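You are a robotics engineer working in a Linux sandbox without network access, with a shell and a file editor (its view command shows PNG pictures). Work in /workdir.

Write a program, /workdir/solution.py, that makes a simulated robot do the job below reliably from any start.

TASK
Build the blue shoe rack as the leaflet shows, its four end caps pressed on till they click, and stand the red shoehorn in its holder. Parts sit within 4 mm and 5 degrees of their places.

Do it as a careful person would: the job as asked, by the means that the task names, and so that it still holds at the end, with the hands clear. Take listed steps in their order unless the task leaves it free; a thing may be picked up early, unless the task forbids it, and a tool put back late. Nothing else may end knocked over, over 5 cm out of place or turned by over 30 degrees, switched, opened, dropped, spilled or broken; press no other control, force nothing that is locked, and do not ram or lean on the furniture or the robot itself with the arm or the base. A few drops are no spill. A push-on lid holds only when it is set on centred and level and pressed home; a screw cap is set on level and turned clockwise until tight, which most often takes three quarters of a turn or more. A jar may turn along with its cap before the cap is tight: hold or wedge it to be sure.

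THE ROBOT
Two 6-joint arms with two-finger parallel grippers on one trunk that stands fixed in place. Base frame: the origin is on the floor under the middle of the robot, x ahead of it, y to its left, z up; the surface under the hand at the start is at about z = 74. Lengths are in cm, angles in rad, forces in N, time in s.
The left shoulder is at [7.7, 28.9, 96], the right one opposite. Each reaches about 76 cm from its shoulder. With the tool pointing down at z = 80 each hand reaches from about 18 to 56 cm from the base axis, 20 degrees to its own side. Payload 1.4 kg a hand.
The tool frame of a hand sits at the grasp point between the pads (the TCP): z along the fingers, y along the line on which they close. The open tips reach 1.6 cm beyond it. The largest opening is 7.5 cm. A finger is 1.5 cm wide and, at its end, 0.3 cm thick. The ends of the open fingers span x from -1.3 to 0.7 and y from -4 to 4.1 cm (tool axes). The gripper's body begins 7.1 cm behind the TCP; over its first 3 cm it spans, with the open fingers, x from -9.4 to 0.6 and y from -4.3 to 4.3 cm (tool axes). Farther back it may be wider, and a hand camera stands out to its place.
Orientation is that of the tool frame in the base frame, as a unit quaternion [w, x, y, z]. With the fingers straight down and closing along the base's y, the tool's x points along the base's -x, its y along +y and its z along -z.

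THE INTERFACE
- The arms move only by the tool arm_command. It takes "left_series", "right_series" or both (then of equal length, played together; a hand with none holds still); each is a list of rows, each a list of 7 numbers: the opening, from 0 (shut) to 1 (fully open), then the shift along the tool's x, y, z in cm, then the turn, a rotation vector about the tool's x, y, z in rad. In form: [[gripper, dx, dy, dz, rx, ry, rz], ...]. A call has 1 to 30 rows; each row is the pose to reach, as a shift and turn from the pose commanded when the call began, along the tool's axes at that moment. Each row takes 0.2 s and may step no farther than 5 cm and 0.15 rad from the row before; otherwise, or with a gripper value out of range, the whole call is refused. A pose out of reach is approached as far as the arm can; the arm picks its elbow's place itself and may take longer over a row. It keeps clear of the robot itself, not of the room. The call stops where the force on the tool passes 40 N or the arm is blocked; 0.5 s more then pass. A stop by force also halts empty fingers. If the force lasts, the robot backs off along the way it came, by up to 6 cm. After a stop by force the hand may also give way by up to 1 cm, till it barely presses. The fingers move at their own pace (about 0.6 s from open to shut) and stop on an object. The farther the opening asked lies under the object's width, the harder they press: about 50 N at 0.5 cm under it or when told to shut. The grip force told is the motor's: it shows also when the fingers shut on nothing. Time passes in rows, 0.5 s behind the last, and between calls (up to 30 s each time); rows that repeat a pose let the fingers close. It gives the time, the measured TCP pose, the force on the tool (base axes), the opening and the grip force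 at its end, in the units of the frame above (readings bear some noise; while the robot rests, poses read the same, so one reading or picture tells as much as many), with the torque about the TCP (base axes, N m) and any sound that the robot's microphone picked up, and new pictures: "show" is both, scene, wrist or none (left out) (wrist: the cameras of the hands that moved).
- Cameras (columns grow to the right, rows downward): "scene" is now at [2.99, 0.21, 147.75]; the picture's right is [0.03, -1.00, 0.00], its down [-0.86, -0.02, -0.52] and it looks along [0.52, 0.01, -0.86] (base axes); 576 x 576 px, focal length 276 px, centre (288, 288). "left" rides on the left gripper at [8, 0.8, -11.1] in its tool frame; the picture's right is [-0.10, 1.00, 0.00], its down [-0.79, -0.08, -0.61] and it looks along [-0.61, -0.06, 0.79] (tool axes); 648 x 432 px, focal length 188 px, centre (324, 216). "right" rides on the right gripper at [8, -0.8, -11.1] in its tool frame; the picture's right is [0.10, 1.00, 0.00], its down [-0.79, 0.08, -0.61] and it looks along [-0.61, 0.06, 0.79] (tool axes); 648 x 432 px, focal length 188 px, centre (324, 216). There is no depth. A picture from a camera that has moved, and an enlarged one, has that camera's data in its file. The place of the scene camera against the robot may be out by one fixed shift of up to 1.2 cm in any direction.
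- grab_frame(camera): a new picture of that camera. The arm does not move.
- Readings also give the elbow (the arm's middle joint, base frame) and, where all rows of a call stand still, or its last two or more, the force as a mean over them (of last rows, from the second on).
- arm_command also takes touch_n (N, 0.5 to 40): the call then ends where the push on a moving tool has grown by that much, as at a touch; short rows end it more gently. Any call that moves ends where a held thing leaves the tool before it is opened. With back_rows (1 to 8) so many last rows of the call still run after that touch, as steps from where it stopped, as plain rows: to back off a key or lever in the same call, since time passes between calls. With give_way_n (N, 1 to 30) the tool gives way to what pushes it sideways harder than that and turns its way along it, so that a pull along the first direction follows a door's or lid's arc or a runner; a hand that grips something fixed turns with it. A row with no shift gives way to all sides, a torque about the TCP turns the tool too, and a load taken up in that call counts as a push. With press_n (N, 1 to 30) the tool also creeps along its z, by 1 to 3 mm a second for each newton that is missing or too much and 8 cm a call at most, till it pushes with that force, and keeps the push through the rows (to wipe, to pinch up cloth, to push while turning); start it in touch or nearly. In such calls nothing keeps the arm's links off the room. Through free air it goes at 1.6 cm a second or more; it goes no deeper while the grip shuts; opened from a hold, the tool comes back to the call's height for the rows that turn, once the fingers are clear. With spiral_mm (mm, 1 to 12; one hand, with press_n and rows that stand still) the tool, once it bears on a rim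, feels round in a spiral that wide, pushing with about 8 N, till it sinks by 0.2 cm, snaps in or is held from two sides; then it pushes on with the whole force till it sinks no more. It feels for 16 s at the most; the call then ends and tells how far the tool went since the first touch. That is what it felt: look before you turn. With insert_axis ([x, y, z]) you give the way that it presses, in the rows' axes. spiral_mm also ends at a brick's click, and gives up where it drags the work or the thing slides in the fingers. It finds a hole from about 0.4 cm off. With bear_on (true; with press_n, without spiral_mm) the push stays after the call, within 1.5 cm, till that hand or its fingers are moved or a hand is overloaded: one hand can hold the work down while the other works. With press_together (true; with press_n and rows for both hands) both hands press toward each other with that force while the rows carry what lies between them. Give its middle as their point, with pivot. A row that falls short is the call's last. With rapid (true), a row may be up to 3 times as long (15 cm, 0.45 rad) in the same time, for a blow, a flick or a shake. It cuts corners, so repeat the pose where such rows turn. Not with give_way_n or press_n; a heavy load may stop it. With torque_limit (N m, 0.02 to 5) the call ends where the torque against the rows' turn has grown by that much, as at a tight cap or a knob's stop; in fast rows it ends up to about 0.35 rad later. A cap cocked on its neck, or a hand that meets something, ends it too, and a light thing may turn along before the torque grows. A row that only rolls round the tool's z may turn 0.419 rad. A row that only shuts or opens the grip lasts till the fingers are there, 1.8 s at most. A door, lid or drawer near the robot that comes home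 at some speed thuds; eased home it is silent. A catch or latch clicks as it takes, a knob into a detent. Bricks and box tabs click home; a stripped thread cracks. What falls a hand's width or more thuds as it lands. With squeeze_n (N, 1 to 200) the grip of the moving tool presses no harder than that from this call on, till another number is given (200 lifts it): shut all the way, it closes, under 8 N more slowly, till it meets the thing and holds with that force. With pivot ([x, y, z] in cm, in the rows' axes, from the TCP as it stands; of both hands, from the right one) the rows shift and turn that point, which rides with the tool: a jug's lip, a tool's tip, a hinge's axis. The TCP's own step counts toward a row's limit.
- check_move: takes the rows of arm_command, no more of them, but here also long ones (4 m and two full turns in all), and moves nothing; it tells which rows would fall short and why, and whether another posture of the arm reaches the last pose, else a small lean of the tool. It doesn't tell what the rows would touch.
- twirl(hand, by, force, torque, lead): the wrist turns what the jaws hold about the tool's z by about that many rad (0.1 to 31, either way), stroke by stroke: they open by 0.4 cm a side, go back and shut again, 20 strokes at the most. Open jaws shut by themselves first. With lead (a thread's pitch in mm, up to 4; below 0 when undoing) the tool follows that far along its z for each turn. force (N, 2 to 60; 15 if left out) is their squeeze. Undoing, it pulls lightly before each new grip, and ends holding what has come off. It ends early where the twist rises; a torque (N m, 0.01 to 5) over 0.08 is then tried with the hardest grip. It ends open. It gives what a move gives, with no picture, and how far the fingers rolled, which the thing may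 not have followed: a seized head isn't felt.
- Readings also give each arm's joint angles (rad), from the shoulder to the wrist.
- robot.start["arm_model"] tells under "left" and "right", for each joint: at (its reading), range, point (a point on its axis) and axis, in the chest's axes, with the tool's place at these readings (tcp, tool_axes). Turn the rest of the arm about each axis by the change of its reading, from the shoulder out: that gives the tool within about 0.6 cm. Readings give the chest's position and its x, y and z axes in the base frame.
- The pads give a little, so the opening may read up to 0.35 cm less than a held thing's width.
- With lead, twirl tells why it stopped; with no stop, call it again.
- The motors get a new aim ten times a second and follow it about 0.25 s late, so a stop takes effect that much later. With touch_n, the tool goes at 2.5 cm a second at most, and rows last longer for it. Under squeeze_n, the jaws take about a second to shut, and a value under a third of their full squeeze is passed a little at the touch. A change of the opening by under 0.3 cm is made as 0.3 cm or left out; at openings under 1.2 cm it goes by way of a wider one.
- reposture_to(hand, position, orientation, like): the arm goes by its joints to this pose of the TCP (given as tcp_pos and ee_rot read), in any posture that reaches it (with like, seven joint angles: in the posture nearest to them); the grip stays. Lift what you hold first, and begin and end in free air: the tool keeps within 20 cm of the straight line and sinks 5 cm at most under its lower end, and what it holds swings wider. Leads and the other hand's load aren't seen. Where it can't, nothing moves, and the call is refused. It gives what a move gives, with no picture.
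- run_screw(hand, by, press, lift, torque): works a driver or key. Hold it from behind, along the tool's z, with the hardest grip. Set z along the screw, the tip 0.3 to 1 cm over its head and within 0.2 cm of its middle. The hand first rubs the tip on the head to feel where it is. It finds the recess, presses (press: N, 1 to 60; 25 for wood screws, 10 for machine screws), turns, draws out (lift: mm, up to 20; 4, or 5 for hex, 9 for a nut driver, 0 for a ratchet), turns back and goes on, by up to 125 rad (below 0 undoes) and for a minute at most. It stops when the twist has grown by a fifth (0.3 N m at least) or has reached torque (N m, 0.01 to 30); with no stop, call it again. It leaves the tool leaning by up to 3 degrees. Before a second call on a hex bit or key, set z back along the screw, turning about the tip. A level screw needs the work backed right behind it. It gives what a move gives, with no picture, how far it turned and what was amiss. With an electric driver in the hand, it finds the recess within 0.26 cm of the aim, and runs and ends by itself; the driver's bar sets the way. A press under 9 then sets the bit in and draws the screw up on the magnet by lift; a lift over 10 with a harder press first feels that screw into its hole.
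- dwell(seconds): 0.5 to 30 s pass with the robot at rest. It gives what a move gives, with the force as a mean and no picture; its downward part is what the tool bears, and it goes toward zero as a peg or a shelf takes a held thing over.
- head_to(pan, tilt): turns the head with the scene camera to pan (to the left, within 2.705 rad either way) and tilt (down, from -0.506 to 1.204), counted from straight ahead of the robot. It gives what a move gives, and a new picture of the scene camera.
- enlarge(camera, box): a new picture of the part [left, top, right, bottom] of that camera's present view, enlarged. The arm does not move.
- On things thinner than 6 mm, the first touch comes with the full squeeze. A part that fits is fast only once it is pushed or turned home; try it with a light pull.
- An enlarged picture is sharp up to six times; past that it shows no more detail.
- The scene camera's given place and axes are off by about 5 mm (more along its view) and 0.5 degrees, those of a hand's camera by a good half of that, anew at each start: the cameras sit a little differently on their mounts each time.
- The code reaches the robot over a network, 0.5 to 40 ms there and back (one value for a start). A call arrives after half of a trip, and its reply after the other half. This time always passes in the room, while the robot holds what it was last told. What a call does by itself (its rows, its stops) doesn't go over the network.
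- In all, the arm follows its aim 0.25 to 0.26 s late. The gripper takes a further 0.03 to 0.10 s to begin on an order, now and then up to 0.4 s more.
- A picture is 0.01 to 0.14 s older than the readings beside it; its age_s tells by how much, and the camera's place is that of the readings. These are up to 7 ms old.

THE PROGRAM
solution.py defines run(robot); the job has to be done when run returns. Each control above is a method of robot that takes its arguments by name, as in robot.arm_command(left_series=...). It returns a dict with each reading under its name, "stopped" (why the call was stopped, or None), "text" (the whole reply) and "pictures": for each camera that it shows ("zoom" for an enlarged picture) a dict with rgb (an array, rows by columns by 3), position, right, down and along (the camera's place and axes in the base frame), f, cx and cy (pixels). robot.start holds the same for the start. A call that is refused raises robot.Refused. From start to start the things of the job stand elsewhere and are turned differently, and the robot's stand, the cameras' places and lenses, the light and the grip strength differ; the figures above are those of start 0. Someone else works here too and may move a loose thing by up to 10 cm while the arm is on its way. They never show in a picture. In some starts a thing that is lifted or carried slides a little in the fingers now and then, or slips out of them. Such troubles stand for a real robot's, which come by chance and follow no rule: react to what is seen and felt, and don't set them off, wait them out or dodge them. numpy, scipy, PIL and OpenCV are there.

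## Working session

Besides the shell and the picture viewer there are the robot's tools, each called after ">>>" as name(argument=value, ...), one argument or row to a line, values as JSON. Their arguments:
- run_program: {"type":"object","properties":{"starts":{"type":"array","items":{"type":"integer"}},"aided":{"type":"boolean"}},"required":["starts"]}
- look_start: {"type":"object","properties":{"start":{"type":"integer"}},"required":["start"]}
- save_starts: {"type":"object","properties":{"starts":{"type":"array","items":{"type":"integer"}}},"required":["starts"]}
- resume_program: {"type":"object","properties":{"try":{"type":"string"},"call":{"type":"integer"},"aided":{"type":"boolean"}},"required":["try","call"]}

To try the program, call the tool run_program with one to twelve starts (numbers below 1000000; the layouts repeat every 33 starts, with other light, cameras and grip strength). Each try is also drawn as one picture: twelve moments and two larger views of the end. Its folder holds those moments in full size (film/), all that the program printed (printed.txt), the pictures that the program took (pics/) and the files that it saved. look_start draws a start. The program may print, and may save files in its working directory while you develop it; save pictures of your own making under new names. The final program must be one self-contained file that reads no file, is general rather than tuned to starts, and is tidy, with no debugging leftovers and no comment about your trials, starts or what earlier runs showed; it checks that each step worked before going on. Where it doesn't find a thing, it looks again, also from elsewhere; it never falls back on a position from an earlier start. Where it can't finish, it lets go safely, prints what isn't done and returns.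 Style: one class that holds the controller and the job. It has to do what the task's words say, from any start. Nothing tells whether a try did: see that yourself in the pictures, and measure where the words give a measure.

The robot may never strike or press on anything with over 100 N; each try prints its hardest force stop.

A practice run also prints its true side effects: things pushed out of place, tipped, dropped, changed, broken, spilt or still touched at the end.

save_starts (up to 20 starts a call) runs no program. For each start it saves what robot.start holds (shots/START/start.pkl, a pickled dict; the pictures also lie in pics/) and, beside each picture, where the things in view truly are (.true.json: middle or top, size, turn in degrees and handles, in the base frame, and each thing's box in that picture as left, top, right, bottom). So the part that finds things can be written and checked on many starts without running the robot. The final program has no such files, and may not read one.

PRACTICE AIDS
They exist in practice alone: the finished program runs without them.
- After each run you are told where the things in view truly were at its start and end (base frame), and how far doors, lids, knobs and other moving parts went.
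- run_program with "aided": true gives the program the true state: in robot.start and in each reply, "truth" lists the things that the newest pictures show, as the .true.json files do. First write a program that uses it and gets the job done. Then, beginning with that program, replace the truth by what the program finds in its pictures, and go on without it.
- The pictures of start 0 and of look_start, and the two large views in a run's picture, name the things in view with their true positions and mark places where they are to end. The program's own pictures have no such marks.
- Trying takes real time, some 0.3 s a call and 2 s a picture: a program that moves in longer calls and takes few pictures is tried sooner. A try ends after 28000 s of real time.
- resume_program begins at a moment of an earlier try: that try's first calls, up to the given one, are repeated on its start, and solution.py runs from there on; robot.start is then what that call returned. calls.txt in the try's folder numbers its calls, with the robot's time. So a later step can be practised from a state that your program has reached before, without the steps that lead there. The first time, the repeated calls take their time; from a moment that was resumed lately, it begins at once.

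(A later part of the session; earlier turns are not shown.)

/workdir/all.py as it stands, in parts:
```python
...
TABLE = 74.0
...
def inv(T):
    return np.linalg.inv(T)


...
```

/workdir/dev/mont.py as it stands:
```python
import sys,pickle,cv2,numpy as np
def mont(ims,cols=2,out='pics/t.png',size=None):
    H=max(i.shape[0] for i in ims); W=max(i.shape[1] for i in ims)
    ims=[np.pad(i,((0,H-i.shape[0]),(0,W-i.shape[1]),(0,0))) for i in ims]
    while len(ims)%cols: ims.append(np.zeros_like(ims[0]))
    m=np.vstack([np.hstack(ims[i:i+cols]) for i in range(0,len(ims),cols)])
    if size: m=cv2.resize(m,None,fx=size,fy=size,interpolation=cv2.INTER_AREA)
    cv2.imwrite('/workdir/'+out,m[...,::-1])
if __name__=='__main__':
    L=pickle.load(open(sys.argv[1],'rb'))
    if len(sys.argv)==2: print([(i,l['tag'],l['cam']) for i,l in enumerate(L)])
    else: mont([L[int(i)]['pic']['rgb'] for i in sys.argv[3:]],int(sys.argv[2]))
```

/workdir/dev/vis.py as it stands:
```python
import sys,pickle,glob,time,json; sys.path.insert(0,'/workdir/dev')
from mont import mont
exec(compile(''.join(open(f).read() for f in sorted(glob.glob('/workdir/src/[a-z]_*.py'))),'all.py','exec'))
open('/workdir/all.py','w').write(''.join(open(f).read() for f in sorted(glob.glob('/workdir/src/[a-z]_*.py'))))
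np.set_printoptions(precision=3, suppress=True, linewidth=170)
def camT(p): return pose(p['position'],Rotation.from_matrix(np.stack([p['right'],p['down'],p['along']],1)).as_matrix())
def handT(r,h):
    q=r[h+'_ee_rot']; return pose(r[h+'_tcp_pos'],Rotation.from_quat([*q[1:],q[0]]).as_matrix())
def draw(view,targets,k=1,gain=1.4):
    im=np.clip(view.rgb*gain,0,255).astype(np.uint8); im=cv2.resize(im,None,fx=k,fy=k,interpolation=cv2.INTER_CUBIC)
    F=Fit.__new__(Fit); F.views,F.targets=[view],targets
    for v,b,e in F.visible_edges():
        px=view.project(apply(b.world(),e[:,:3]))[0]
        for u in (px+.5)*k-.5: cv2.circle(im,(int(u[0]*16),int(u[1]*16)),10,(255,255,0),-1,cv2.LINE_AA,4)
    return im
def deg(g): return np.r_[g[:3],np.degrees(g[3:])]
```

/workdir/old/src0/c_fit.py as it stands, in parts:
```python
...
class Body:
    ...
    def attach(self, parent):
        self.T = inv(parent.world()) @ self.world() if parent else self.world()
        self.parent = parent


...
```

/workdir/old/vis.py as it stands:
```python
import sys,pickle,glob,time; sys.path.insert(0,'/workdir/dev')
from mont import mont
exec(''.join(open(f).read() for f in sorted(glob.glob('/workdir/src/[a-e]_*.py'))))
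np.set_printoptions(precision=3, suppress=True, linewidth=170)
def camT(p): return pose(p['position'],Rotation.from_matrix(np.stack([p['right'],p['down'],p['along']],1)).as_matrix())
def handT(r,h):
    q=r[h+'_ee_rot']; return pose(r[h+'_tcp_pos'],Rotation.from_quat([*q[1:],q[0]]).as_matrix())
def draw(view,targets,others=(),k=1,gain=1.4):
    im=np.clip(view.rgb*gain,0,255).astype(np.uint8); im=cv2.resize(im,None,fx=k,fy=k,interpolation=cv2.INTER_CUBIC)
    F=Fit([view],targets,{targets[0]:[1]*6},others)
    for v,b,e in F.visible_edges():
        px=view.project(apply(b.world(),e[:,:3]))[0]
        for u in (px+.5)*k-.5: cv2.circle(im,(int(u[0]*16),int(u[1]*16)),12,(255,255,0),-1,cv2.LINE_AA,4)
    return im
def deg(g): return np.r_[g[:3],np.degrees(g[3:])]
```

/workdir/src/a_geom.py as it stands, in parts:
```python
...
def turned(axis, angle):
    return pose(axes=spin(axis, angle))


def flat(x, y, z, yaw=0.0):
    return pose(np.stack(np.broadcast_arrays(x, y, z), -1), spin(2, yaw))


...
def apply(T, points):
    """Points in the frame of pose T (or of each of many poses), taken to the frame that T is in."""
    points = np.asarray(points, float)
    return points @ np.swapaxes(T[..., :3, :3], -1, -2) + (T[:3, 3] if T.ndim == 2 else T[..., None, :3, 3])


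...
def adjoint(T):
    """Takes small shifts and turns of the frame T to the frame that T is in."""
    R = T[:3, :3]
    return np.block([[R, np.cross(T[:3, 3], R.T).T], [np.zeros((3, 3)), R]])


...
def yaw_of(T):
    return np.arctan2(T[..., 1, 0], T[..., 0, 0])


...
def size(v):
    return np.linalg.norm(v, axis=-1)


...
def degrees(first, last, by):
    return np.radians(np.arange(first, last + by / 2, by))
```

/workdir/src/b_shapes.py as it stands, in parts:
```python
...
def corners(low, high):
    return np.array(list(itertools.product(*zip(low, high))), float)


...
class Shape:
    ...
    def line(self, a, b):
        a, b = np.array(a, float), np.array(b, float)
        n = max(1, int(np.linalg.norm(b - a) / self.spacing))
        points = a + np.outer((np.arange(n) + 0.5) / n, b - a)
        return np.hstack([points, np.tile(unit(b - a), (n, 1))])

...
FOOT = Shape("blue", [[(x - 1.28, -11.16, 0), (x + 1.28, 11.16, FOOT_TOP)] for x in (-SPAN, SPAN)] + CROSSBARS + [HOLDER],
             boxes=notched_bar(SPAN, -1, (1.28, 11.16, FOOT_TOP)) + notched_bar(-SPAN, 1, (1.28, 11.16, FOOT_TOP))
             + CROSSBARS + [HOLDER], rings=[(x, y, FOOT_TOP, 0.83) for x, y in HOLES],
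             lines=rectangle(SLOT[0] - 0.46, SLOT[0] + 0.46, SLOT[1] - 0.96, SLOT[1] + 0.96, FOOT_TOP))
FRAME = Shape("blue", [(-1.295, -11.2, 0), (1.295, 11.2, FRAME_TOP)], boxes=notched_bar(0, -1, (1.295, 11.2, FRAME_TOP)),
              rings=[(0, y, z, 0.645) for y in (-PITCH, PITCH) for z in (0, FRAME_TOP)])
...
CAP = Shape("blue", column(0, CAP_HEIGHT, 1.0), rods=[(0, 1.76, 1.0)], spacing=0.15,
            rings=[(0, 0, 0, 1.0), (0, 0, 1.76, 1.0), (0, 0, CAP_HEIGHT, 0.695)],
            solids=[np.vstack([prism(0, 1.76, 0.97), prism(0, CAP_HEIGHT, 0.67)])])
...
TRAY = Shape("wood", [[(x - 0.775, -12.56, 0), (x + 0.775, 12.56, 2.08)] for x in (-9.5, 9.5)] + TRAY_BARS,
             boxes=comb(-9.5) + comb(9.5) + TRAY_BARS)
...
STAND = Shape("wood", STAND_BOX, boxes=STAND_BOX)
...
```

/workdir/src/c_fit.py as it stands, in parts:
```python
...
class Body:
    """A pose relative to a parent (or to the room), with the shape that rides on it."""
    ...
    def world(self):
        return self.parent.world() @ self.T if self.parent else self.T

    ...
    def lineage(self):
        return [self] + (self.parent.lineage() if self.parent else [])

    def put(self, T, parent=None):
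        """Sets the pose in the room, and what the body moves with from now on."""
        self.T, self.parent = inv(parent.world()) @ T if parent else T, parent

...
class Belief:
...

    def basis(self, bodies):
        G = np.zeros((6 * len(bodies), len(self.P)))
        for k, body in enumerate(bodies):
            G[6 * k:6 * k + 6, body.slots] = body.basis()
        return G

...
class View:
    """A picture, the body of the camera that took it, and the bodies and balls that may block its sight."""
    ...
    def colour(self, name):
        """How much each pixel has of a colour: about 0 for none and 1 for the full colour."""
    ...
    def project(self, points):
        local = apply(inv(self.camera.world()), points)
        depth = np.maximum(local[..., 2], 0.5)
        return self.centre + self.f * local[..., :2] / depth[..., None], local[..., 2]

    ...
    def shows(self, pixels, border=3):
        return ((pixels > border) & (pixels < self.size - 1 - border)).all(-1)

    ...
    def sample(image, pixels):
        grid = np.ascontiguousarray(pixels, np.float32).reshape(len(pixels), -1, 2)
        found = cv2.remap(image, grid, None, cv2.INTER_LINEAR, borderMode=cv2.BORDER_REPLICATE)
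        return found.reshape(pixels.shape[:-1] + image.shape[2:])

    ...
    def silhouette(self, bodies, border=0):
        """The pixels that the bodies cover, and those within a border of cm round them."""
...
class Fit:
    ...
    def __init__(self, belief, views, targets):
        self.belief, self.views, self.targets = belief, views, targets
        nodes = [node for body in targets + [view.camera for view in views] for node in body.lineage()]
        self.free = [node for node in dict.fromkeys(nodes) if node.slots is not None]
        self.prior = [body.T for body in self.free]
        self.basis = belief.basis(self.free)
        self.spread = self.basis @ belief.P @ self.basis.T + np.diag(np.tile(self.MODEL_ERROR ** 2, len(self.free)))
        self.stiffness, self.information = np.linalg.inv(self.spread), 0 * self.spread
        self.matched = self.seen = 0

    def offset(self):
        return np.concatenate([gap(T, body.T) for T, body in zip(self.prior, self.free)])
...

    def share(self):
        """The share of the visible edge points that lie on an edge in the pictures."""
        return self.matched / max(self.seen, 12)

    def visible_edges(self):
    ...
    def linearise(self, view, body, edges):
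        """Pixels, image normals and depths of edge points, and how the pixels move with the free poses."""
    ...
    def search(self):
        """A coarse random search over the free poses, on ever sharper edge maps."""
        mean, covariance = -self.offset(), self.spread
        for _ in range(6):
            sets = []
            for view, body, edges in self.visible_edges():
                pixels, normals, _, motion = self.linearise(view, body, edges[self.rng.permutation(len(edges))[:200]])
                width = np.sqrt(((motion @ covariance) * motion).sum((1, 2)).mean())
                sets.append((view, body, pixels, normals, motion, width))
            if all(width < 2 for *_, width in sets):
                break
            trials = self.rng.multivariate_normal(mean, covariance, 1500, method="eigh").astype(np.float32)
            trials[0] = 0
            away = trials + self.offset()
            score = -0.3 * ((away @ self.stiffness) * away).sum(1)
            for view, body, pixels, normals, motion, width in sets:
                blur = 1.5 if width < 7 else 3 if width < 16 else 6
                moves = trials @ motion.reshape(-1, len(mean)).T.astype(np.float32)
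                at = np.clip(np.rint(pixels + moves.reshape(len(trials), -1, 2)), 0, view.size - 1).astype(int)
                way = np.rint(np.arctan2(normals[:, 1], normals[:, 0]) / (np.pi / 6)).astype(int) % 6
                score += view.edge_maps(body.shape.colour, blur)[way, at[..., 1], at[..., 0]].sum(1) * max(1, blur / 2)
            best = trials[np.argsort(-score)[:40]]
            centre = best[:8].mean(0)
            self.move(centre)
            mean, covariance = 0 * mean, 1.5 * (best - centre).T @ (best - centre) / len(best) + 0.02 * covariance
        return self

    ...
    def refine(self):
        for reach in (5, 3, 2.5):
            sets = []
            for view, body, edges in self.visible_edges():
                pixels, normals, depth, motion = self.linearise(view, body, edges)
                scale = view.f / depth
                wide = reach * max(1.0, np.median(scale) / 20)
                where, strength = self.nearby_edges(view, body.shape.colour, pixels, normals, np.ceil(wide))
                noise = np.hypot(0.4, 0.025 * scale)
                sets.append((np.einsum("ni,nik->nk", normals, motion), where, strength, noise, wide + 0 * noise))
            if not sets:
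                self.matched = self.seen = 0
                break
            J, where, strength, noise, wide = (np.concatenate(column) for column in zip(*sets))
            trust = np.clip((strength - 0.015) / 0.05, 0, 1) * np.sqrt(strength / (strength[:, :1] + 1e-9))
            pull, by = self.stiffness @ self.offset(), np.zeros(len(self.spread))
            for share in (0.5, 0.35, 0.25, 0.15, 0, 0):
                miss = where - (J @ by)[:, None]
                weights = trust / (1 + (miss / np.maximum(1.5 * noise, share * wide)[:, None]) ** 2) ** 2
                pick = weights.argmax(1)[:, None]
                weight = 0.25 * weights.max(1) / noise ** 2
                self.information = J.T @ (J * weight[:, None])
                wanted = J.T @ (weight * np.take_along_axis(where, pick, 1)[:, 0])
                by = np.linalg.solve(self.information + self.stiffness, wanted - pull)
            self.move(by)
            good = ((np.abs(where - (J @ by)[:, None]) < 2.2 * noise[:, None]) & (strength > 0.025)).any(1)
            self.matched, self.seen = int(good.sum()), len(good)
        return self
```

View /workdir/start0/pics/000_scene.png

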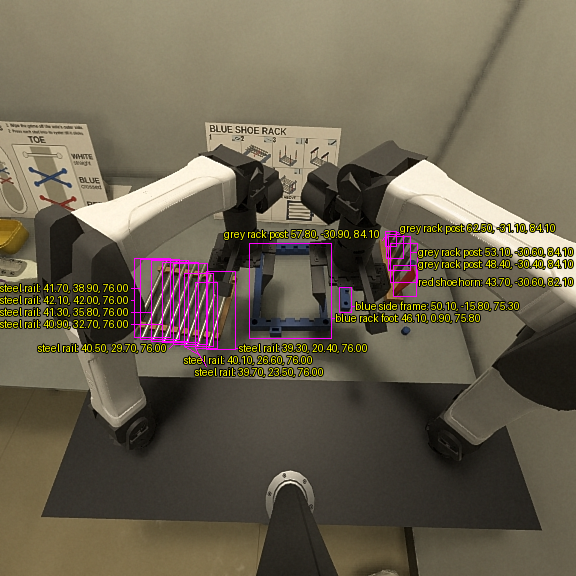

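```bash
cd /workdir && cat dev/exp.py | head -120; cat solution.py | tail -60; python3 -c "
import json
d=json.load(open('shots/0/pics/000_scene.true.json'))
print(json.dumps(d)[:5000])"; ls shots/0/pics
```

```text
import pickle, time
np.set_printoptions(precision=3, suppress=True, linewidth=160)
LOG=[]
def handT(r,h):
    q=r[h+'_ee_rot']; return pose(r[h+'_tcp_pos'],Rotation.from_quat([*q[1:],q[0]]).as_matrix())
class Bot:
    def __init__(s,robot):
        s.robot=robot; s.r=robot.start; s.g={h:1. for h in ('left','right')}
        s.cmd={h:handT(s.r,h) for h in s.g}; s.kin={h:Kinematics(h,s.r['arm_model'][h]) for h in s.g}
    def rows(s,h,Ts,hold=2,**kw):
        rows=[[s.g[h],*map(float,gap(s.cmd[h],T))] for T in Ts]; rows+=rows[-1:]*hold
        s.r=s.robot.arm_command(**{h+'_series':rows},**kw); s.cmd[h]=Ts[-1]
        if s.r['stopped']: print('STOP',s.r['stopped']); s.cmd[h]=handT(s.r,h)
    def joint(s,h,T,**kw):
        K=s.kin[h]; q0=K.inverse(s.cmd[h])[0]; q1,m=K.inverse(T); assert m>0,(q1,m)
        for n in range(1,200):
            Ts=K.forward(np.linspace(q0,q1,n+1)); g=np.array([gap(a,b) for a,b in zip(Ts,Ts[1:])])
            if np.linalg.norm(g[:,:3],axis=1).max()<4 and np.linalg.norm(g[:,3:],axis=1).max()<.12: break
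        Ts=list(Ts[1:])
        while Ts: s.rows(h,Ts[:18],hold=2 if len(Ts)<=18 else 0,**kw); Ts=Ts[18:]
    def line(s,h,T,v=1,**kw):
        g=gap(s.cmd[h],T); n=int(max(1,np.ceil(np.linalg.norm(g[:3])/v),np.ceil(np.linalg.norm(g[3:])/.1)))
        s.rows(h,[s.cmd[h]@step(g*k/n) for k in range(1,n+1)],**kw)
    def grip(s,h,g,**kw): s.g[h]=g; s.rows(h,[s.cmd[h]],hold=5,**kw)
    def rep(s,h,tag=''):
        T=handT(s.r,h); print(tag,'t',s.r['t'],'p',T[:3,3],'err',T[:3,3]-s.cmd[h][:3,3],'F',s.r[h+'_contact_force'],'w',s.r[h+'_gripper_width'],s.r['stopped'])
    def snap(s,cam,box=None,tag=''):
        r=s.robot.enlarge(camera=cam,box=box) if box else s.robot.grab_frame(camera=cam)
        p=r['pictures']['zoom' if box else cam]
        LOG.append(dict(tag=tag,cam=cam,pic=p,read={k:v for k,v in s.r.items() if k!='pictures'},truth=r.get('truth'),zoom=bool(box)))
        return p
    def zoom(s,cam,c,P,half,tag=''):
        d=np.asarray(P,float)-c['position']; z=d@c['along']; u,v=c['cx']+c['f']*(d@c['right'])/z,c['cy']+c['f']*(d@c['down'])/z
        k=1 if cam=='scene' else 1.5
        return s.snap(cam,[int(u-half*k),int(v-half),int(u+half*k),int(v+half)],tag)
def save(): pickle.dump(LOG,open('log.pkl','wb'))
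        cosine = (out ** 2 + up ** 2 - self.UPPER ** 2 - fore ** 2) / (2 * self.UPPER * fore)
        bend = np.arccos(np.clip(cosine, -1, 1))
        shoulder = np.arctan2(out, up) - np.arctan2(fore * np.sin(bend), self.UPPER + fore * np.cos(bend))
        elbow = bend - np.arctan2(self.FORE[0], self.FORE[2])
        q = np.stack([s * heading, shoulder, elbow, pitch - shoulder - elbow, np.pi / 2 + s * lean,
                      s * np.arctan2(rest[..., 1, 0], rest[..., 0, 0])], -1)
        room = np.minimum(q - self.low, self.high - q).min(-1)
        return q, np.minimum(room, np.where(cosine < 1, bend - 0.25, 0.75 - cosine))


import pickle, time
np.set_printoptions(precision=3, suppress=True, linewidth=160)
LOG=[]
def handT(r,h):
    q=r[h+'_ee_rot']; return pose(r[h+'_tcp_pos'],Rotation.from_quat([*q[1:],q[0]]).as_matrix())
class Bot:
    def __init__(s,robot):
        s.robot=robot; s.r=robot.start; s.g={h:1. for h in ('left','right')}
        s.cmd={h:handT(s.r,h) for h in s.g}; s.kin={h:Kinematics(h,s.r['arm_model'][h]) for h in s.g}
    def rows(s,h,Ts,hold=2,**kw):
        rows=[[s.g[h],*map(float,gap(s.cmd[h],T))] for T in Ts]; rows+=rows[-1:]*hold
        s.r=s.robot.arm_command(**{h+'_series':rows},**kw); s.cmd[h]=Ts[-1]
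        if s.r['stopped']: print('STOP',s.r['stopped']); s.cmd[h]=handT(s.r,h)
    def joint(s,h,T,**kw):
        K=s.kin[h]; q0=K.inverse(s.cmd[h])[0]; q1,m=K.inverse(T); assert m>0,(q1,m)
        for n in range(1,200):
            Ts=K.forward(np.linspace(q0,q1,n+1)); g=np.array([gap(a,b) for a,b in zip(Ts,Ts[1:])])
            if np.linalg.norm(g[:,:3],axis=1).max()<4 and np.linalg.norm(g[:,3:],axis=1).max()<.12: break
        Ts=list(Ts[1:])
        while Ts: s.rows(h,Ts[:18],hold=2 if len(Ts)<=18 else 0,**kw); Ts=Ts[18:]
    def line(s,h,T,v=1,**kw):
        g=gap(s.cmd[h],T); n=int(max(1,np.ceil(np.linalg.norm(g[:3])/v),np.ceil(np.linalg.norm(g[3:])/.1)))
        s.rows(h,[s.cmd[h]@step(g*k/n) for k in range(1,n+1)],**kw)
    def grip(s,h,g,**kw): s.g[h]=g; s.rows(h,[s.cmd[h]],hold=5,**kw)
    def rep(s,h,tag=''):
        T=handT(s.r,h); print(tag,'t',s.r['t'],'p',T[:3,3],'err',T[:3,3]-s.cmd[h][:3,3],'F',s.r[h+'_contact_force'],'w',s.r[h+'_gripper_width'],s.r['stopped'])
    def snap(s,cam,box=None,tag=''):
        r=s.robot.enlarge(camera=cam,box=box) if box else s.robot.grab_frame(camera=cam)
        p=r['pictures']['zoom' if box else cam]
        LOG.append(dict(tag=tag,cam=cam,pic=p,read={k:v for k,v in s.r.items() if k!='pictures'},truth=r.get('truth'),zoom=bool(box)))
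        return p
    def zoom(s,cam,c,P,half,tag=''):
        d=np.asarray(P,float)-c['position']; z=d@c['along']; u,v=c['cx']+c['f']*(d@c['right'])/z,c['cy']+c['f']*(d@c['down'])/z
        k=1 if cam=='scene' else 1.5
        return s.snap(cam,[int(u-half*k),int(v-half),int(u+half*k),int(v+half)],tag)
def save(): pickle.dump(LOG,open('log.pkl','wb'))
def run(robot):
    b=Bot(robot)
    first=[t for t in robot.start['truth'] if 'foot' in t['name']]
    for h,s in(('left',1),('right',-1)):
        b.joint(h,tool((25,45*s,100),0.6*s,0.1))
    c=b.snap('scene',tag='all')
    for P in((48,0,74),(50,-35,74),(46,34,74)): b.zoom('scene',c,P,96,'z')
    for h in('left','right'):
        c=b.snap(h,tag='open'); b.snap(h,[204,140,444,300],'openzoom')
    if first and abs(first[0]['centre'][0]-46.1)<.2:
        b.joint('left',tool((60,10,88),-0.2,1.0))
        c=b.snap('left',tag='leaf')
        for P in((76,-6,78),(76,-1,78),(76,4,78),(76,9,78),(77,-3,85),(77,3,85)): b.zoom('left',c,P,45,'leaf')
    save()
{"time_s": 0.0, "things": [{"name": "blue rack foot", "centre": [46.1, 0.9, 75.8], "size": [31.5, 22.4, 3.6], "yaw": -179.0, "tilt": 0, "foot_top_z": [74.0, 77.6], "box": [249, 243, 331, 338]}, {"name": "steel rail", "centre": [42.1, 42.0, 76.0], "size": [26.7, 1.3, 1.3], "yaw": -7.0, "tilt": 0, "foot_top_z": [75.4, 76.7], "box": [134, 258, 170, 337]}, {"name": "steel rail", "centre": [41.7, 38.9, 76.0], "size": [26.7, 1.3, 1.3], "yaw": -7.0, "tilt": 0, "foot_top_z": [75.4, 76.7], "box": [140, 259, 179, 339]}, {"name": "steel rail", "centre": [41.3, 35.8, 76.0], "size": [26.7, 1.3, 1.3], "yaw": -7.0, "tilt": 0, "foot_top_z": [75.4, 76.7], "box": [151, 260, 188, 341]}, {"name": "steel rail", "centre": [40.9, 32.7, 76.0], "size": [26.7, 1.3, 1.3], "yaw": -7.0, "tilt": 0, "foot_top_z":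 [75.4, 76.7], "box": [162, 262, 198, 342]}, {"name": "steel rail", "centre": [40.5, 29.7, 76.0], "size": [26.7, 1.3, 1.3], "yaw": -7.0, "tilt": 0, "foot_top_z": [75.4, 76.7], "box": [173, 263, 207, 344]}, {"name": "steel rail", "centre": [40.1, 26.6, 76.0], "size": [26.7, 1.3, 1.3], "yaw": -7.0, "tilt": 0, "foot_top_z": [75.4, 76.7], "box": [184, 273, 213, 346]}, {"name": "steel rail", "centre": [39.7, 23.5, 76.0], "size": [26.7, 1.3, 1.3], "yaw": -7.0, "tilt": 0, "foot_top_z": [75.4, 76.7], "box": [195, 282, 217, 348]}, {"name": "steel rail", "centre": [39.3, 20.4, 76.0], "size": [26.7, 1.3, 1.3], "yaw": -7.0, "tilt": 0, "foot_top_z": [75.4, 76.7], "box": [206, 271, 235, 349]}, {"name": "grey rack post", "centre": [48.4, -30.4, 84.1], "size": [1.6, 1.6, 19.1], "yaw": -93.0, "tilt": 0, "foot_top_z": [74.6, 93.7], "box": [390, 243, 417, 282]}, {"name": "grey rack post", "centre": [53.1, -30.6, 84.1], "size": [1.6, 1.6, 19.1], "yaw": -93.0, "tilt": 0, "foot_top_z": [74.6, 93.7], "box": [388, 236, 410, 270]}, {"name": "grey rack post", "centre": [57.8, -30.9, 84.1], "size": [1.6, 1.6, 19.1], "yaw": -93.0, "tilt": 0, "foot_top_z": [74.6, 93.7], "box": [386, 234, 403, 258]}, {"name": "grey rack post", "centre": [62.5, -31.1, 84.1], "size": [1.6, 1.6, 19.1], "yaw": -93.0, "tilt": 0, "foot_top_z": [74.6, 93.7], "box": [385, 231, 396, 246]}, {"name": "blue side frame", "centre": [50.1, -15.8, 75.3], "size": [2.6, 22.4, 2.6], "yaw": -92.0, "tilt": 0, "foot_top_z": [74.0, 76.6], "box": [339, 287, 351, 312]}, {"name": "blue side frame", "centre": [65.4, -23.2, 75.3], "size": [2.6, 22.4, 2.6], "yaw": -98.0, "tilt": 0, "foot_top_z": [74.0, 76.6]}, {"name": "red shoehorn", "centre": [43.7, -30.6, 82.1], "size": [1.0, 3.9, 15.0], "yaw": -93.0, "tilt": 3, "foot_top_z": [74.6, 89.6], "box":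 [393, 265, 416, 296]}]}
000_left.json
000_left.png
000_left.true.json
000_right.json
000_right.png
000_right.true.json
000_scene.json
000_scene.png
000_scene.true.json
```

```bash
cd /workdir && python3 -c "
import sys; sys.path.insert(0,'dev')
from mont import mont
import pickle
ims=[pickle.load(open(f'runs/009_start{s}/log.pkl','rb'))[0]['pic']['rgb'][130:430] for s in (0,2,4,6,7,8,9,10,12,15,16,17)]
mont(ims,3)
"
```

```text
(no output)
```

View /workdir/pics/t.png

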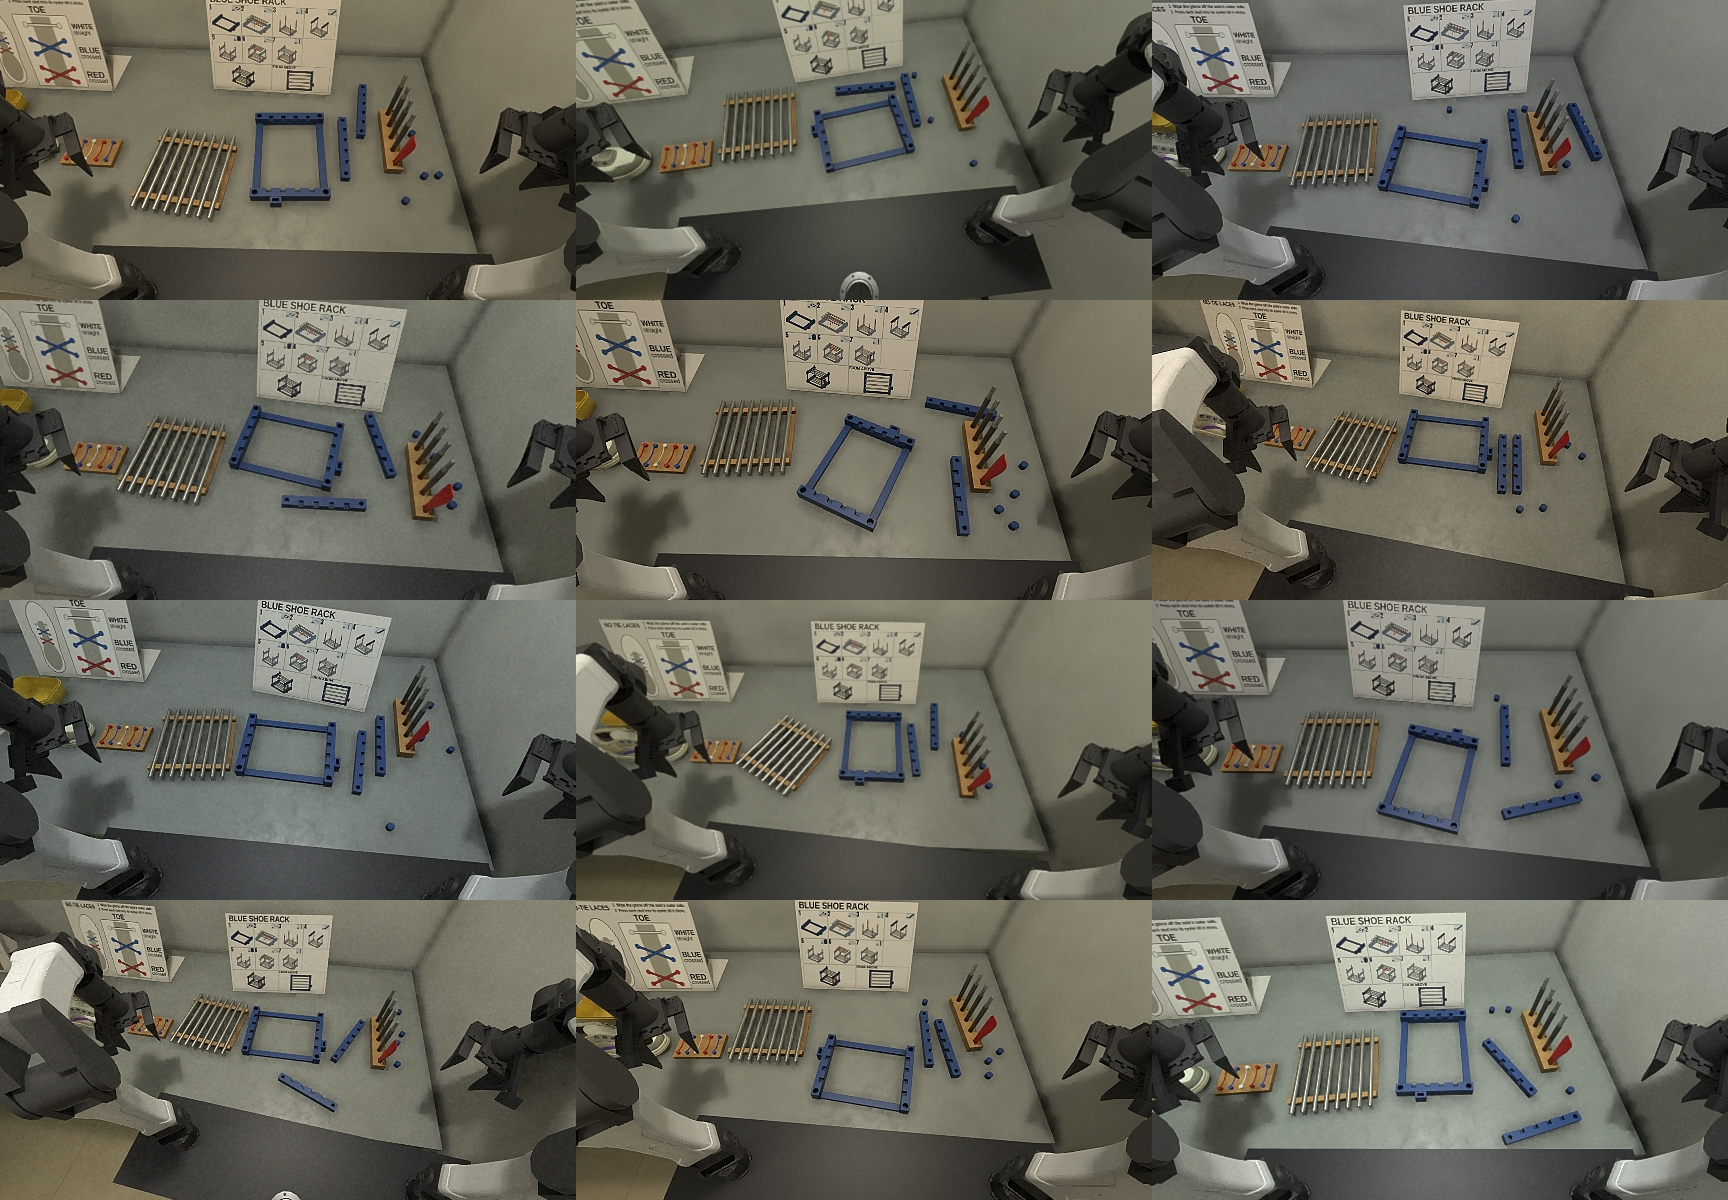

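```bash
cd /workdir && python3 - <<'EOF'
import re
s=open('src/c_fit.py').read()
s=s.replace('''    def basis(self, bodies):
        G = np.zeros((6 * len(bodies), len(self.P)))''','''    def attach(self, body, parent):
        """Lets the body, where it is now, move with another parent."""
        M, back = np.eye(len(self.P)), inv(body.world())
        M[body.slots] = 0
        for sign, nodes in ((1, body.lineage()), (-1, parent.lineage() if parent else [])):
            for node in nodes:
                M[np.ix_(body.slots, node.slots)] += sign * adjoint(back @ node.world()) @ node.basis()
        self.P = M @ self.P @ M.T
        body.put(body.world(), parent)

    def basis(self, bodies):
        G = np.zeros((6 * len(bodies), len(self.P)))''')
s=s.replace('''        self.matched = self.seen = 0

    def offset''','''        self.matches = []

    def offset''')
s=s.replace('''    def share(self):
        """The share of the visible edge points that lie on an edge in the pictures."""
        return self.matched / max(self.seen, 12)
''','''    def share(self, *bodies):
        """The share of the visible edge points, of these targets or of all, that lie on an edge in the pictures."""
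        found = [good for body, good in self.matches if body in bodies or not bodies]
        return sum(good.sum() for good in found) / max(sum(map(len, found)), 12)
''')
s=s.replace('''            sets = []
            for view, body, edges in self.visible_edges():
                pixels, normals, depth, motion = self.linearise(view, body, edges)
''','''            sets, owners, self.matches = [], [], []
            for view, body, edges in self.visible_edges():
                owners.append(body)
                pixels, normals, depth, motion = self.linearise(view, body, edges)
''')
s=s.replace('''                self.matched = self.seen = 0
                break''','''                break''')
s=s.replace('''            self.matched, self.seen = int(good.sum()), len(good)
''','''            self.matches = list(zip(owners, np.split(good, np.cumsum([len(columns[0]) for columns in sets]))))
''')
open('src/c_fit.py','w').write(s)
EOF
cat > src/e_find.py <<'EOF'


# ---------------------------------------------------------------- finding things on the table

class Chart:
    """A picture laid out on the table's plane: rows go along x, columns along y."""
    CELL = 0.4
    GRID = np.stack(np.meshgrid(np.arange(16, 92, CELL), np.arange(-70, 66, CELL), indexing="ij"), -1)

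    def __init__(self, view, known):
        self.view = view
        self.covered = view.silhouette(known, 0.25)

    def laid_out(self, image, height):
        """The image's values at a height over the table, and where they are free to be seen."""
        pixels, depth = self.view.project(np.dstack([self.GRID, np.full(self.GRID.shape[:2], TABLE + height)]))
        free = self.view.shows(pixels) & (depth > 2) & (View.sample(self.covered.astype(np.float32), pixels) < 0.5)
        return View.sample(image, pixels), free

    def stencil(self, shape, T):
        """Weights that favour the shape's colour on its footprint and the lack of it a little way off."""
        half = int((size(apply(T, shape.hull)[:, :2]).max() + 3) / self.CELL)
        inside = np.zeros((2 * half + 1,) * 2, np.uint8)
        for block in shape.blocks:
            cells = apply(T, corners(*block))[:, 1::-1] / self.CELL + half
            cv2.fillConvexPoly(inside, cv2.convexHull(np.rint(16 * cells).astype(np.int32)), 1, shift=4)
        away = ndimage.distance_transform_edt(1 - inside) * self.CELL
        around = (away > 1.2) & (away < 2.4)
        return (inside / inside.sum() - around / around.sum()).astype(np.float32)

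    def places(self, shape, rest, yaws, count):
        """The likeliest poses, with their scores, of a shape that lies on the table in the pose rest."""
        tint, free = self.laid_out(self.view.colour(shape.colour), apply(rest, shape.middle)[2])
        tint = np.where(free, np.clip(1.5 * tint - 0.3, 0, 1), 0.15).astype(np.float32)
        scores = np.stack([cv2.filter2D(tint, -1, self.stencil(shape, turned(2, yaw) @ rest)) for yaw in yaws])
        best, found = scores.max(0), []
        for _ in range(count):
            cell = np.unravel_index(best.argmax(), best.shape)
            found.append((best[cell], flat(*self.GRID[cell], TABLE, yaws[scores[:, cell[0], cell[1]].argmax()]) @ rest))
            best[size(self.GRID - self.GRID[cell]) < max(2.0, 0.25 * shape.radius)] = -1
        return found
EOF
cat > dev/f1.py <<'EOF'
exec(open('/workdir/dev/vis.py').read())
ims=[]
for s in (0,2,4,6,7,8,9,10,12,15,16,17):
    L=pickle.load(open(f'runs/009_start{s}/log.pkl','rb'))
    v=View(L[0]['pic'],Body(camT(L[0]['pic'])))
    known=[]; out=[]
    t=time.time()
    for name,shape,yaws,n in (('foot',FOOT,degrees(0,355,5),1),('tray',TRAY,degrees(0,175,5),1),('stand',STAND,degrees(0,175,5),1),('frame',FRAME,degrees(0,175,5),2),('cap',CAP,[0.],4)):
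        tr=[t_ for t_ in L[0]['truth'] if name in t_['name'] and 'post' not in t_['name']]
        c=Chart(v,known).places(shape,np.eye(4),yaws,n+2)
        out.append(name+' '+' '.join('%.2f(%.1f)'%(sc,min([np.hypot(*(T[:2,3]-t_['centre'][:2])) for t_ in tr] or [-1])) for sc,T in c))
        known+=[Body(T,shape) for sc,T in c[:n] if sc>.3]
    print(s,' | '.join(out),'%.1f'%(time.time()-t))
    ch=Chart(v,known); im,free=ch.laid_out(v.rgb,0)
    im=np.clip(im*1.3,0,255).astype(np.uint8); im[~free]=(255,0,255)
    ims.append(im[::-1,::-1])
mont(ims,3,size=1.6)
EOF
python3 dev/f1.py
```

```text
0 foot 0.65(2.3) 0.44(7.1) 0.38(7.3) | tray 0.44(-1.0) 0.25(-1.0) 0.24(-1.0) | stand 0.89(-1.0) 0.75(-1.0) 0.74(-1.0) | frame 0.76(1.4) 0.75(1.5) 0.64(4.6) 0.63(4.7) | cap 0.49(-1.0) 0.44(-1.0) 0.44(-1.0) 0.33(-1.0) 0.14(-1.0) 0.14(-1.0) 0.7
2 foot 0.60(1.0) 0.44(5.3) 0.37(10.0) | tray 0.41(-1.0) 0.26(-1.0) 0.23(-1.0) | stand 0.92(-1.0) 0.74(-1.0) 0.74(-1.0) | frame 0.87(1.5) 0.80(1.2) 0.72(4.6) 0.68(3.7) | cap 0.44(-1.0) 0.36(-1.0) 0.33(-1.0) 0.20(-1.0) 0.16(-1.0) 0.16(-1.0) 0.6
4 foot 0.63(0.5) 0.30(5.1) 0.27(6.2) | tray 0.44(-1.0) 0.32(-1.0) 0.24(-1.0) | stand 0.91(-1.0) 0.73(-1.0) 0.73(-1.0) | frame 0.92(1.4) 0.81(1.6) 0.76(1.9) 0.76(4.1) | cap 0.48(-1.0) 0.47(-1.0) 0.45(-1.0) 0.39(-1.0) 0.16(-1.0) 0.15(-1.0) 0.6
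6 foot 0.70(0.6) 0.34(5.1) 0.34(5.8) | tray 0.46(-1.0) 0.33(-1.0) 0.28(-1.0) | stand 0.94(-1.0) 0.75(-1.0) 0.73(-1.0) | frame 0.87(1.2) 0.73(2.5) 0.72(4.1) 0.61(5.5) | cap 0.61(-1.0) 0.53(-1.0) 0.51(-1.0) 0.51(-1.0) 0.48(-1.0) 0.48(-1.0) 0.6
7 foot 0.66(1.4) 0.30(4.6) 0.28(4.0) | tray 0.47(-1.0) 0.31(-1.0) 0.28(-1.0) | stand 0.90(-1.0) 0.73(-1.0) 0.73(-1.0) | frame 0.78(0.6) 0.73(0.3) 0.70(3.1) 0.68(6.0) | cap 0.59(-1.0) 0.59(-1.0) 0.58(-1.0) 0.57(-1.0) 0.20(-1.0) 0.17(-1.0) 0.6
8 foot 0.68(1.3) 0.38(5.6) 0.34(10.8) | tray 0.45(-1.0) 0.29(-1.0) 0.25(-1.0) | stand 0.88(-1.0) 0.75(-1.0) 0.73(-1.0) | frame 0.76(1.9) 0.68(1.8) 0.65(5.1) 0.62(1.3) | cap 0.56(-1.0) 0.46(-1.0) 0.38(-1.0) 0.24(-1.0) 0.23(-1.0) 0.22(-1.0) 0.7
9 foot 0.68(2.4) 0.38(8.5) 0.31(7.8) | tray 0.44(-1.0) 0.31(-1.0) 0.30(-1.0) | stand 0.91(-1.0) 0.75(-1.0) 0.74(-1.0) | frame 0.85(1.2) 0.70(1.1) 0.70(2.0) 0.69(4.4) | cap 0.61(-1.0) 0.52(-1.0) 0.33(-1.0) 0.33(-1.0) 0.29(-1.0) 0.23(-1.0) 0.7
10 foot 0.66(1.7) 0.41(5.1) 0.33(3.1) | tray 0.36(-1.0) 0.26(-1.0) 0.22(-1.0) | stand 0.92(-1.0) 0.75(-1.0) 0.74(-1.0) | frame 0.82(1.1) 0.71(0.9) 0.69(2.1) 0.68(4.3) | cap 0.38(-1.0) 0.35(-1.0) 0.14(-1.0) 0.12(-1.0) 0.12(-1.0) 0.12(-1.0) 0.7
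12 foot 0.60(1.4) 0.27(23.6) 0.26(3.9) | tray 0.44(-1.0) 0.32(-1.0) 0.27(-1.0) | stand 0.94(-1.0) 0.75(-1.0) 0.74(-1.0) | frame 0.82(1.4) 0.71(1.9) 0.68(3.4) 0.66(3.6) | cap 0.57(-1.0) 0.50(-1.0) 0.46(-1.0) 0.14(-1.0) 0.13(-1.0) 0.13(-1.0) 0.7
15 foot 0.68(1.5) 0.30(6.5) 0.29(6.2) | tray 0.37(-1.0) 0.26(-1.0) 0.22(-1.0) | stand 0.86(-1.0) 0.72(-1.0) 0.70(-1.0) | frame 0.71(1.5) 0.60(4.1) 0.59(2.4) 0.49(7.1) | cap 0.50(-1.0) 0.50(-1.0) 0.48(-1.0) 0.41(-1.0) 0.39(-1.0) 0.38(-1.0) 0.7
16 foot 0.56(1.3) 0.28(21.8) 0.26(4.3) | tray 0.45(-1.0) 0.33(-1.0) 0.29(-1.0) | stand 0.93(-1.0) 0.76(-1.0) 0.75(-1.0) | frame 0.86(2.3) 0.75(2.2) 0.70(1.6) 0.69(5.4) | cap 0.56(-1.0) 0.53(-1.0) 0.52(-1.0) 0.48(-1.0) 0.18(-1.0) 0.16(-1.0) 0.7
17 foot 0.65(1.0) 0.31(5.2) 0.26(4.8) | tray 0.43(-1.0) 0.29(-1.0) 0.23(-1.0) | stand 0.93(-1.0) 0.74(-1.0) 0.73(-1.0) | frame 0.79(1.8) 0.67(4.6) 0.66(1.4) 0.63(1.7) | cap 0.77(-1.0) 0.63(-1.0) 0.62(-1.0) 0.58(-1.0) 0.58(-1.0) 0.52(-1.0) 0.7
```

View /workdir/pics/t.png

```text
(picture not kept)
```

```bash
cd /workdir && cat >> src/e_find.py <<'EOF'

    def wall(self, start):
        """The dark line in which the table meets a wall to the right of y = start, as a pose on that line."""
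        light, free = self.laid_out(self.view.colour("grey"), 0)
        rows = np.flatnonzero(np.abs(self.GRID[:, 0, 0] - 55) < 28)
        xs, ys = self.GRID[rows, 0, 0] - 45, self.GRID[0, :, 1]
        dip = np.minimum(np.roll(light, 6, 1), np.roll(light, -6, 1)) - ndimage.uniform_filter(light, 3)
        dip = np.where(ndimage.minimum_filter(free, 5), np.clip(dip, -0.03, 0.15), 0)
        lines = [(y, yaw) for y in ys[ys < start] for yaw in degrees(-15, 15, 0.5)]
        cells = np.rint((np.array([y + xs * np.tan(yaw) for y, yaw in lines]) - ys[0]) / self.CELL).astype(int)
        scores = dip[rows, cells.clip(0, len(ys) - 1)].mean(1)
        y, yaw = lines[scores.argmax()]
        return scores.max(), flat(45, y, TABLE, yaw)

    def leaflet(self):
        """The middle of the near edge of the largest white sheet, as a pose, and half the length of that edge."""
        light, free = self.laid_out(self.view.colour("grey"), 0)
        ahead = np.abs(self.GRID[..., 1]) < 40
        excess = light - np.median(light[free & ahead & (self.GRID[..., 0] > 45)])
        white = ndimage.binary_opening(free & ahead & (excess > 0.5 * np.percentile(excess[free & ahead], 97)), np.ones((3, 3)))
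        patches = ndimage.label(ndimage.binary_closing(white, np.ones((5, 5))))[0]
        sheet = patches == np.bincount(patches[patches > 0], minlength=1).argmax()
        columns = np.flatnonzero(sheet.any(0))
        xs, ys = self.GRID[sheet.argmax(0)[columns], columns].T
        slope = np.median((xs[20:] - xs[:-20]) / (ys[20:] - ys[:-20]))
        x = np.median(xs - slope * ys)
        first, last = ys[np.abs(xs - slope * ys - x) < 1.5][[0, -1]]
        return flat(x + slope * (first + last) / 2, (first + last) / 2, TABLE, -np.arctan(slope)), (last - first) / 2
EOF
cat > dev/f1.py <<'EOF'
exec(open('/workdir/dev/vis.py').read())
ims=[]
for s in (0,2,4,6,7,8,9,10,12,15,16,17):
    L=pickle.load(open(f'runs/009_start{s}/log.pkl','rb'))
    v=View(L[0]['pic'],Body(camT(L[0]['pic'])))
    known=[]; out=[]
    for name,shape,yaws,n in (('foot',FOOT,degrees(0,355,5),1),('tray',TRAY,degrees(0,175,5),1),('stand',STAND,degrees(0,175,5),1),('frame',FRAME,degrees(0,175,5),2)):
        for k in range(n):
            sc,T=Chart(v,known).places(shape,np.eye(4),yaws,1)[0]
            known.append(Body(T,shape))
    ch=Chart(v,known); im,free=ch.laid_out(v.rgb,0)
    sc,W=ch.wall(known[2].T[1,3]-4); Lf,h=ch.leaflet()
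    print(s,'wall %.3f'%sc,W[:2,3],np.degrees(yaw_of(W)).round(1),'stand',known[2].T[:2,3],'leaf',Lf[:2,3],h)
    im=np.clip(im*1.3,0,255).astype(np.uint8)
    def ln(T,a,b):
        p=(apply(T,[a,b])[:,:2]-ch.GRID[0,0])/ch.CELL
        cv2.line(im,tuple(map(int,p[0,::-1])),tuple(map(int,p[1,::-1])),(255,0,0),1)
    ln(W,(-25,0,0),(0,0,0)); ln(Lf,(0,-h,0),(0,h,0))
    ims.append(im[::-1,::-1])
mont(ims,3,size=1.2)
EOF
python3 dev/f1.py
```

```text
0 wall 0.150 [ 45.  -50.8] -1.0 stand [ 54.4 -30.8] leaf [76.54  8.6 ] 21.400000000000304
2 wall 0.150 [ 45. -58.] 3.0 stand [ 51.2 -39.6] leaf [69.48 -0.6 ] 21.400000000000304
4 wall 0.150 [ 45.  -49.6] 6.0 stand [ 56.4 -25.6] leaf [75.8 -1.6] 20.800000000000296
6 wall 0.150 [ 45.  -53.2] -2.0 stand [ 42.8 -34. ] leaf [71.3 -5.8] 21.400000000000304
7 wall 0.150 [ 45.  -52.8] -2.0 stand [ 47.6 -31.6] leaf [73.6 16.2] 13.40000000000019
8 wall 0.150 [ 45.  -46.4] 0.0 stand [ 65.6 -25.2] leaf [78.63 12.6 ] 21.400000000000304
9 wall 0.150 [ 45.  -54.4] 0.0 stand [ 59.2 -34.4] leaf [70.89 -1.2 ] 21.2000000000003
10 wall 0.150 [ 45.  -52.8] 5.0 stand [ 48.  -29.6] leaf [76.585  8.8  ] 21.600000000000307
12 wall 0.150 [ 45.  -51.2] 5.0 stand [ 54.  -31.2] leaf [67.72 17.8 ] 21.80000000000031
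15 wall 0.150 [ 45.  -43.2] 3.5 stand [ 57.2 -21.6] leaf [76.72 20.8 ] 18.800000000000267
16 wall 0.150 [ 45.  -53.6] 3.5 stand [ 61.6 -32.4] leaf [77.115 10.   ] 22.000000000000313
17 wall 0.150 [ 45.  -53.6] 5.0 stand [ 50.8 -32.4] leaf [67.2 12.6] 21.400000000000304
```

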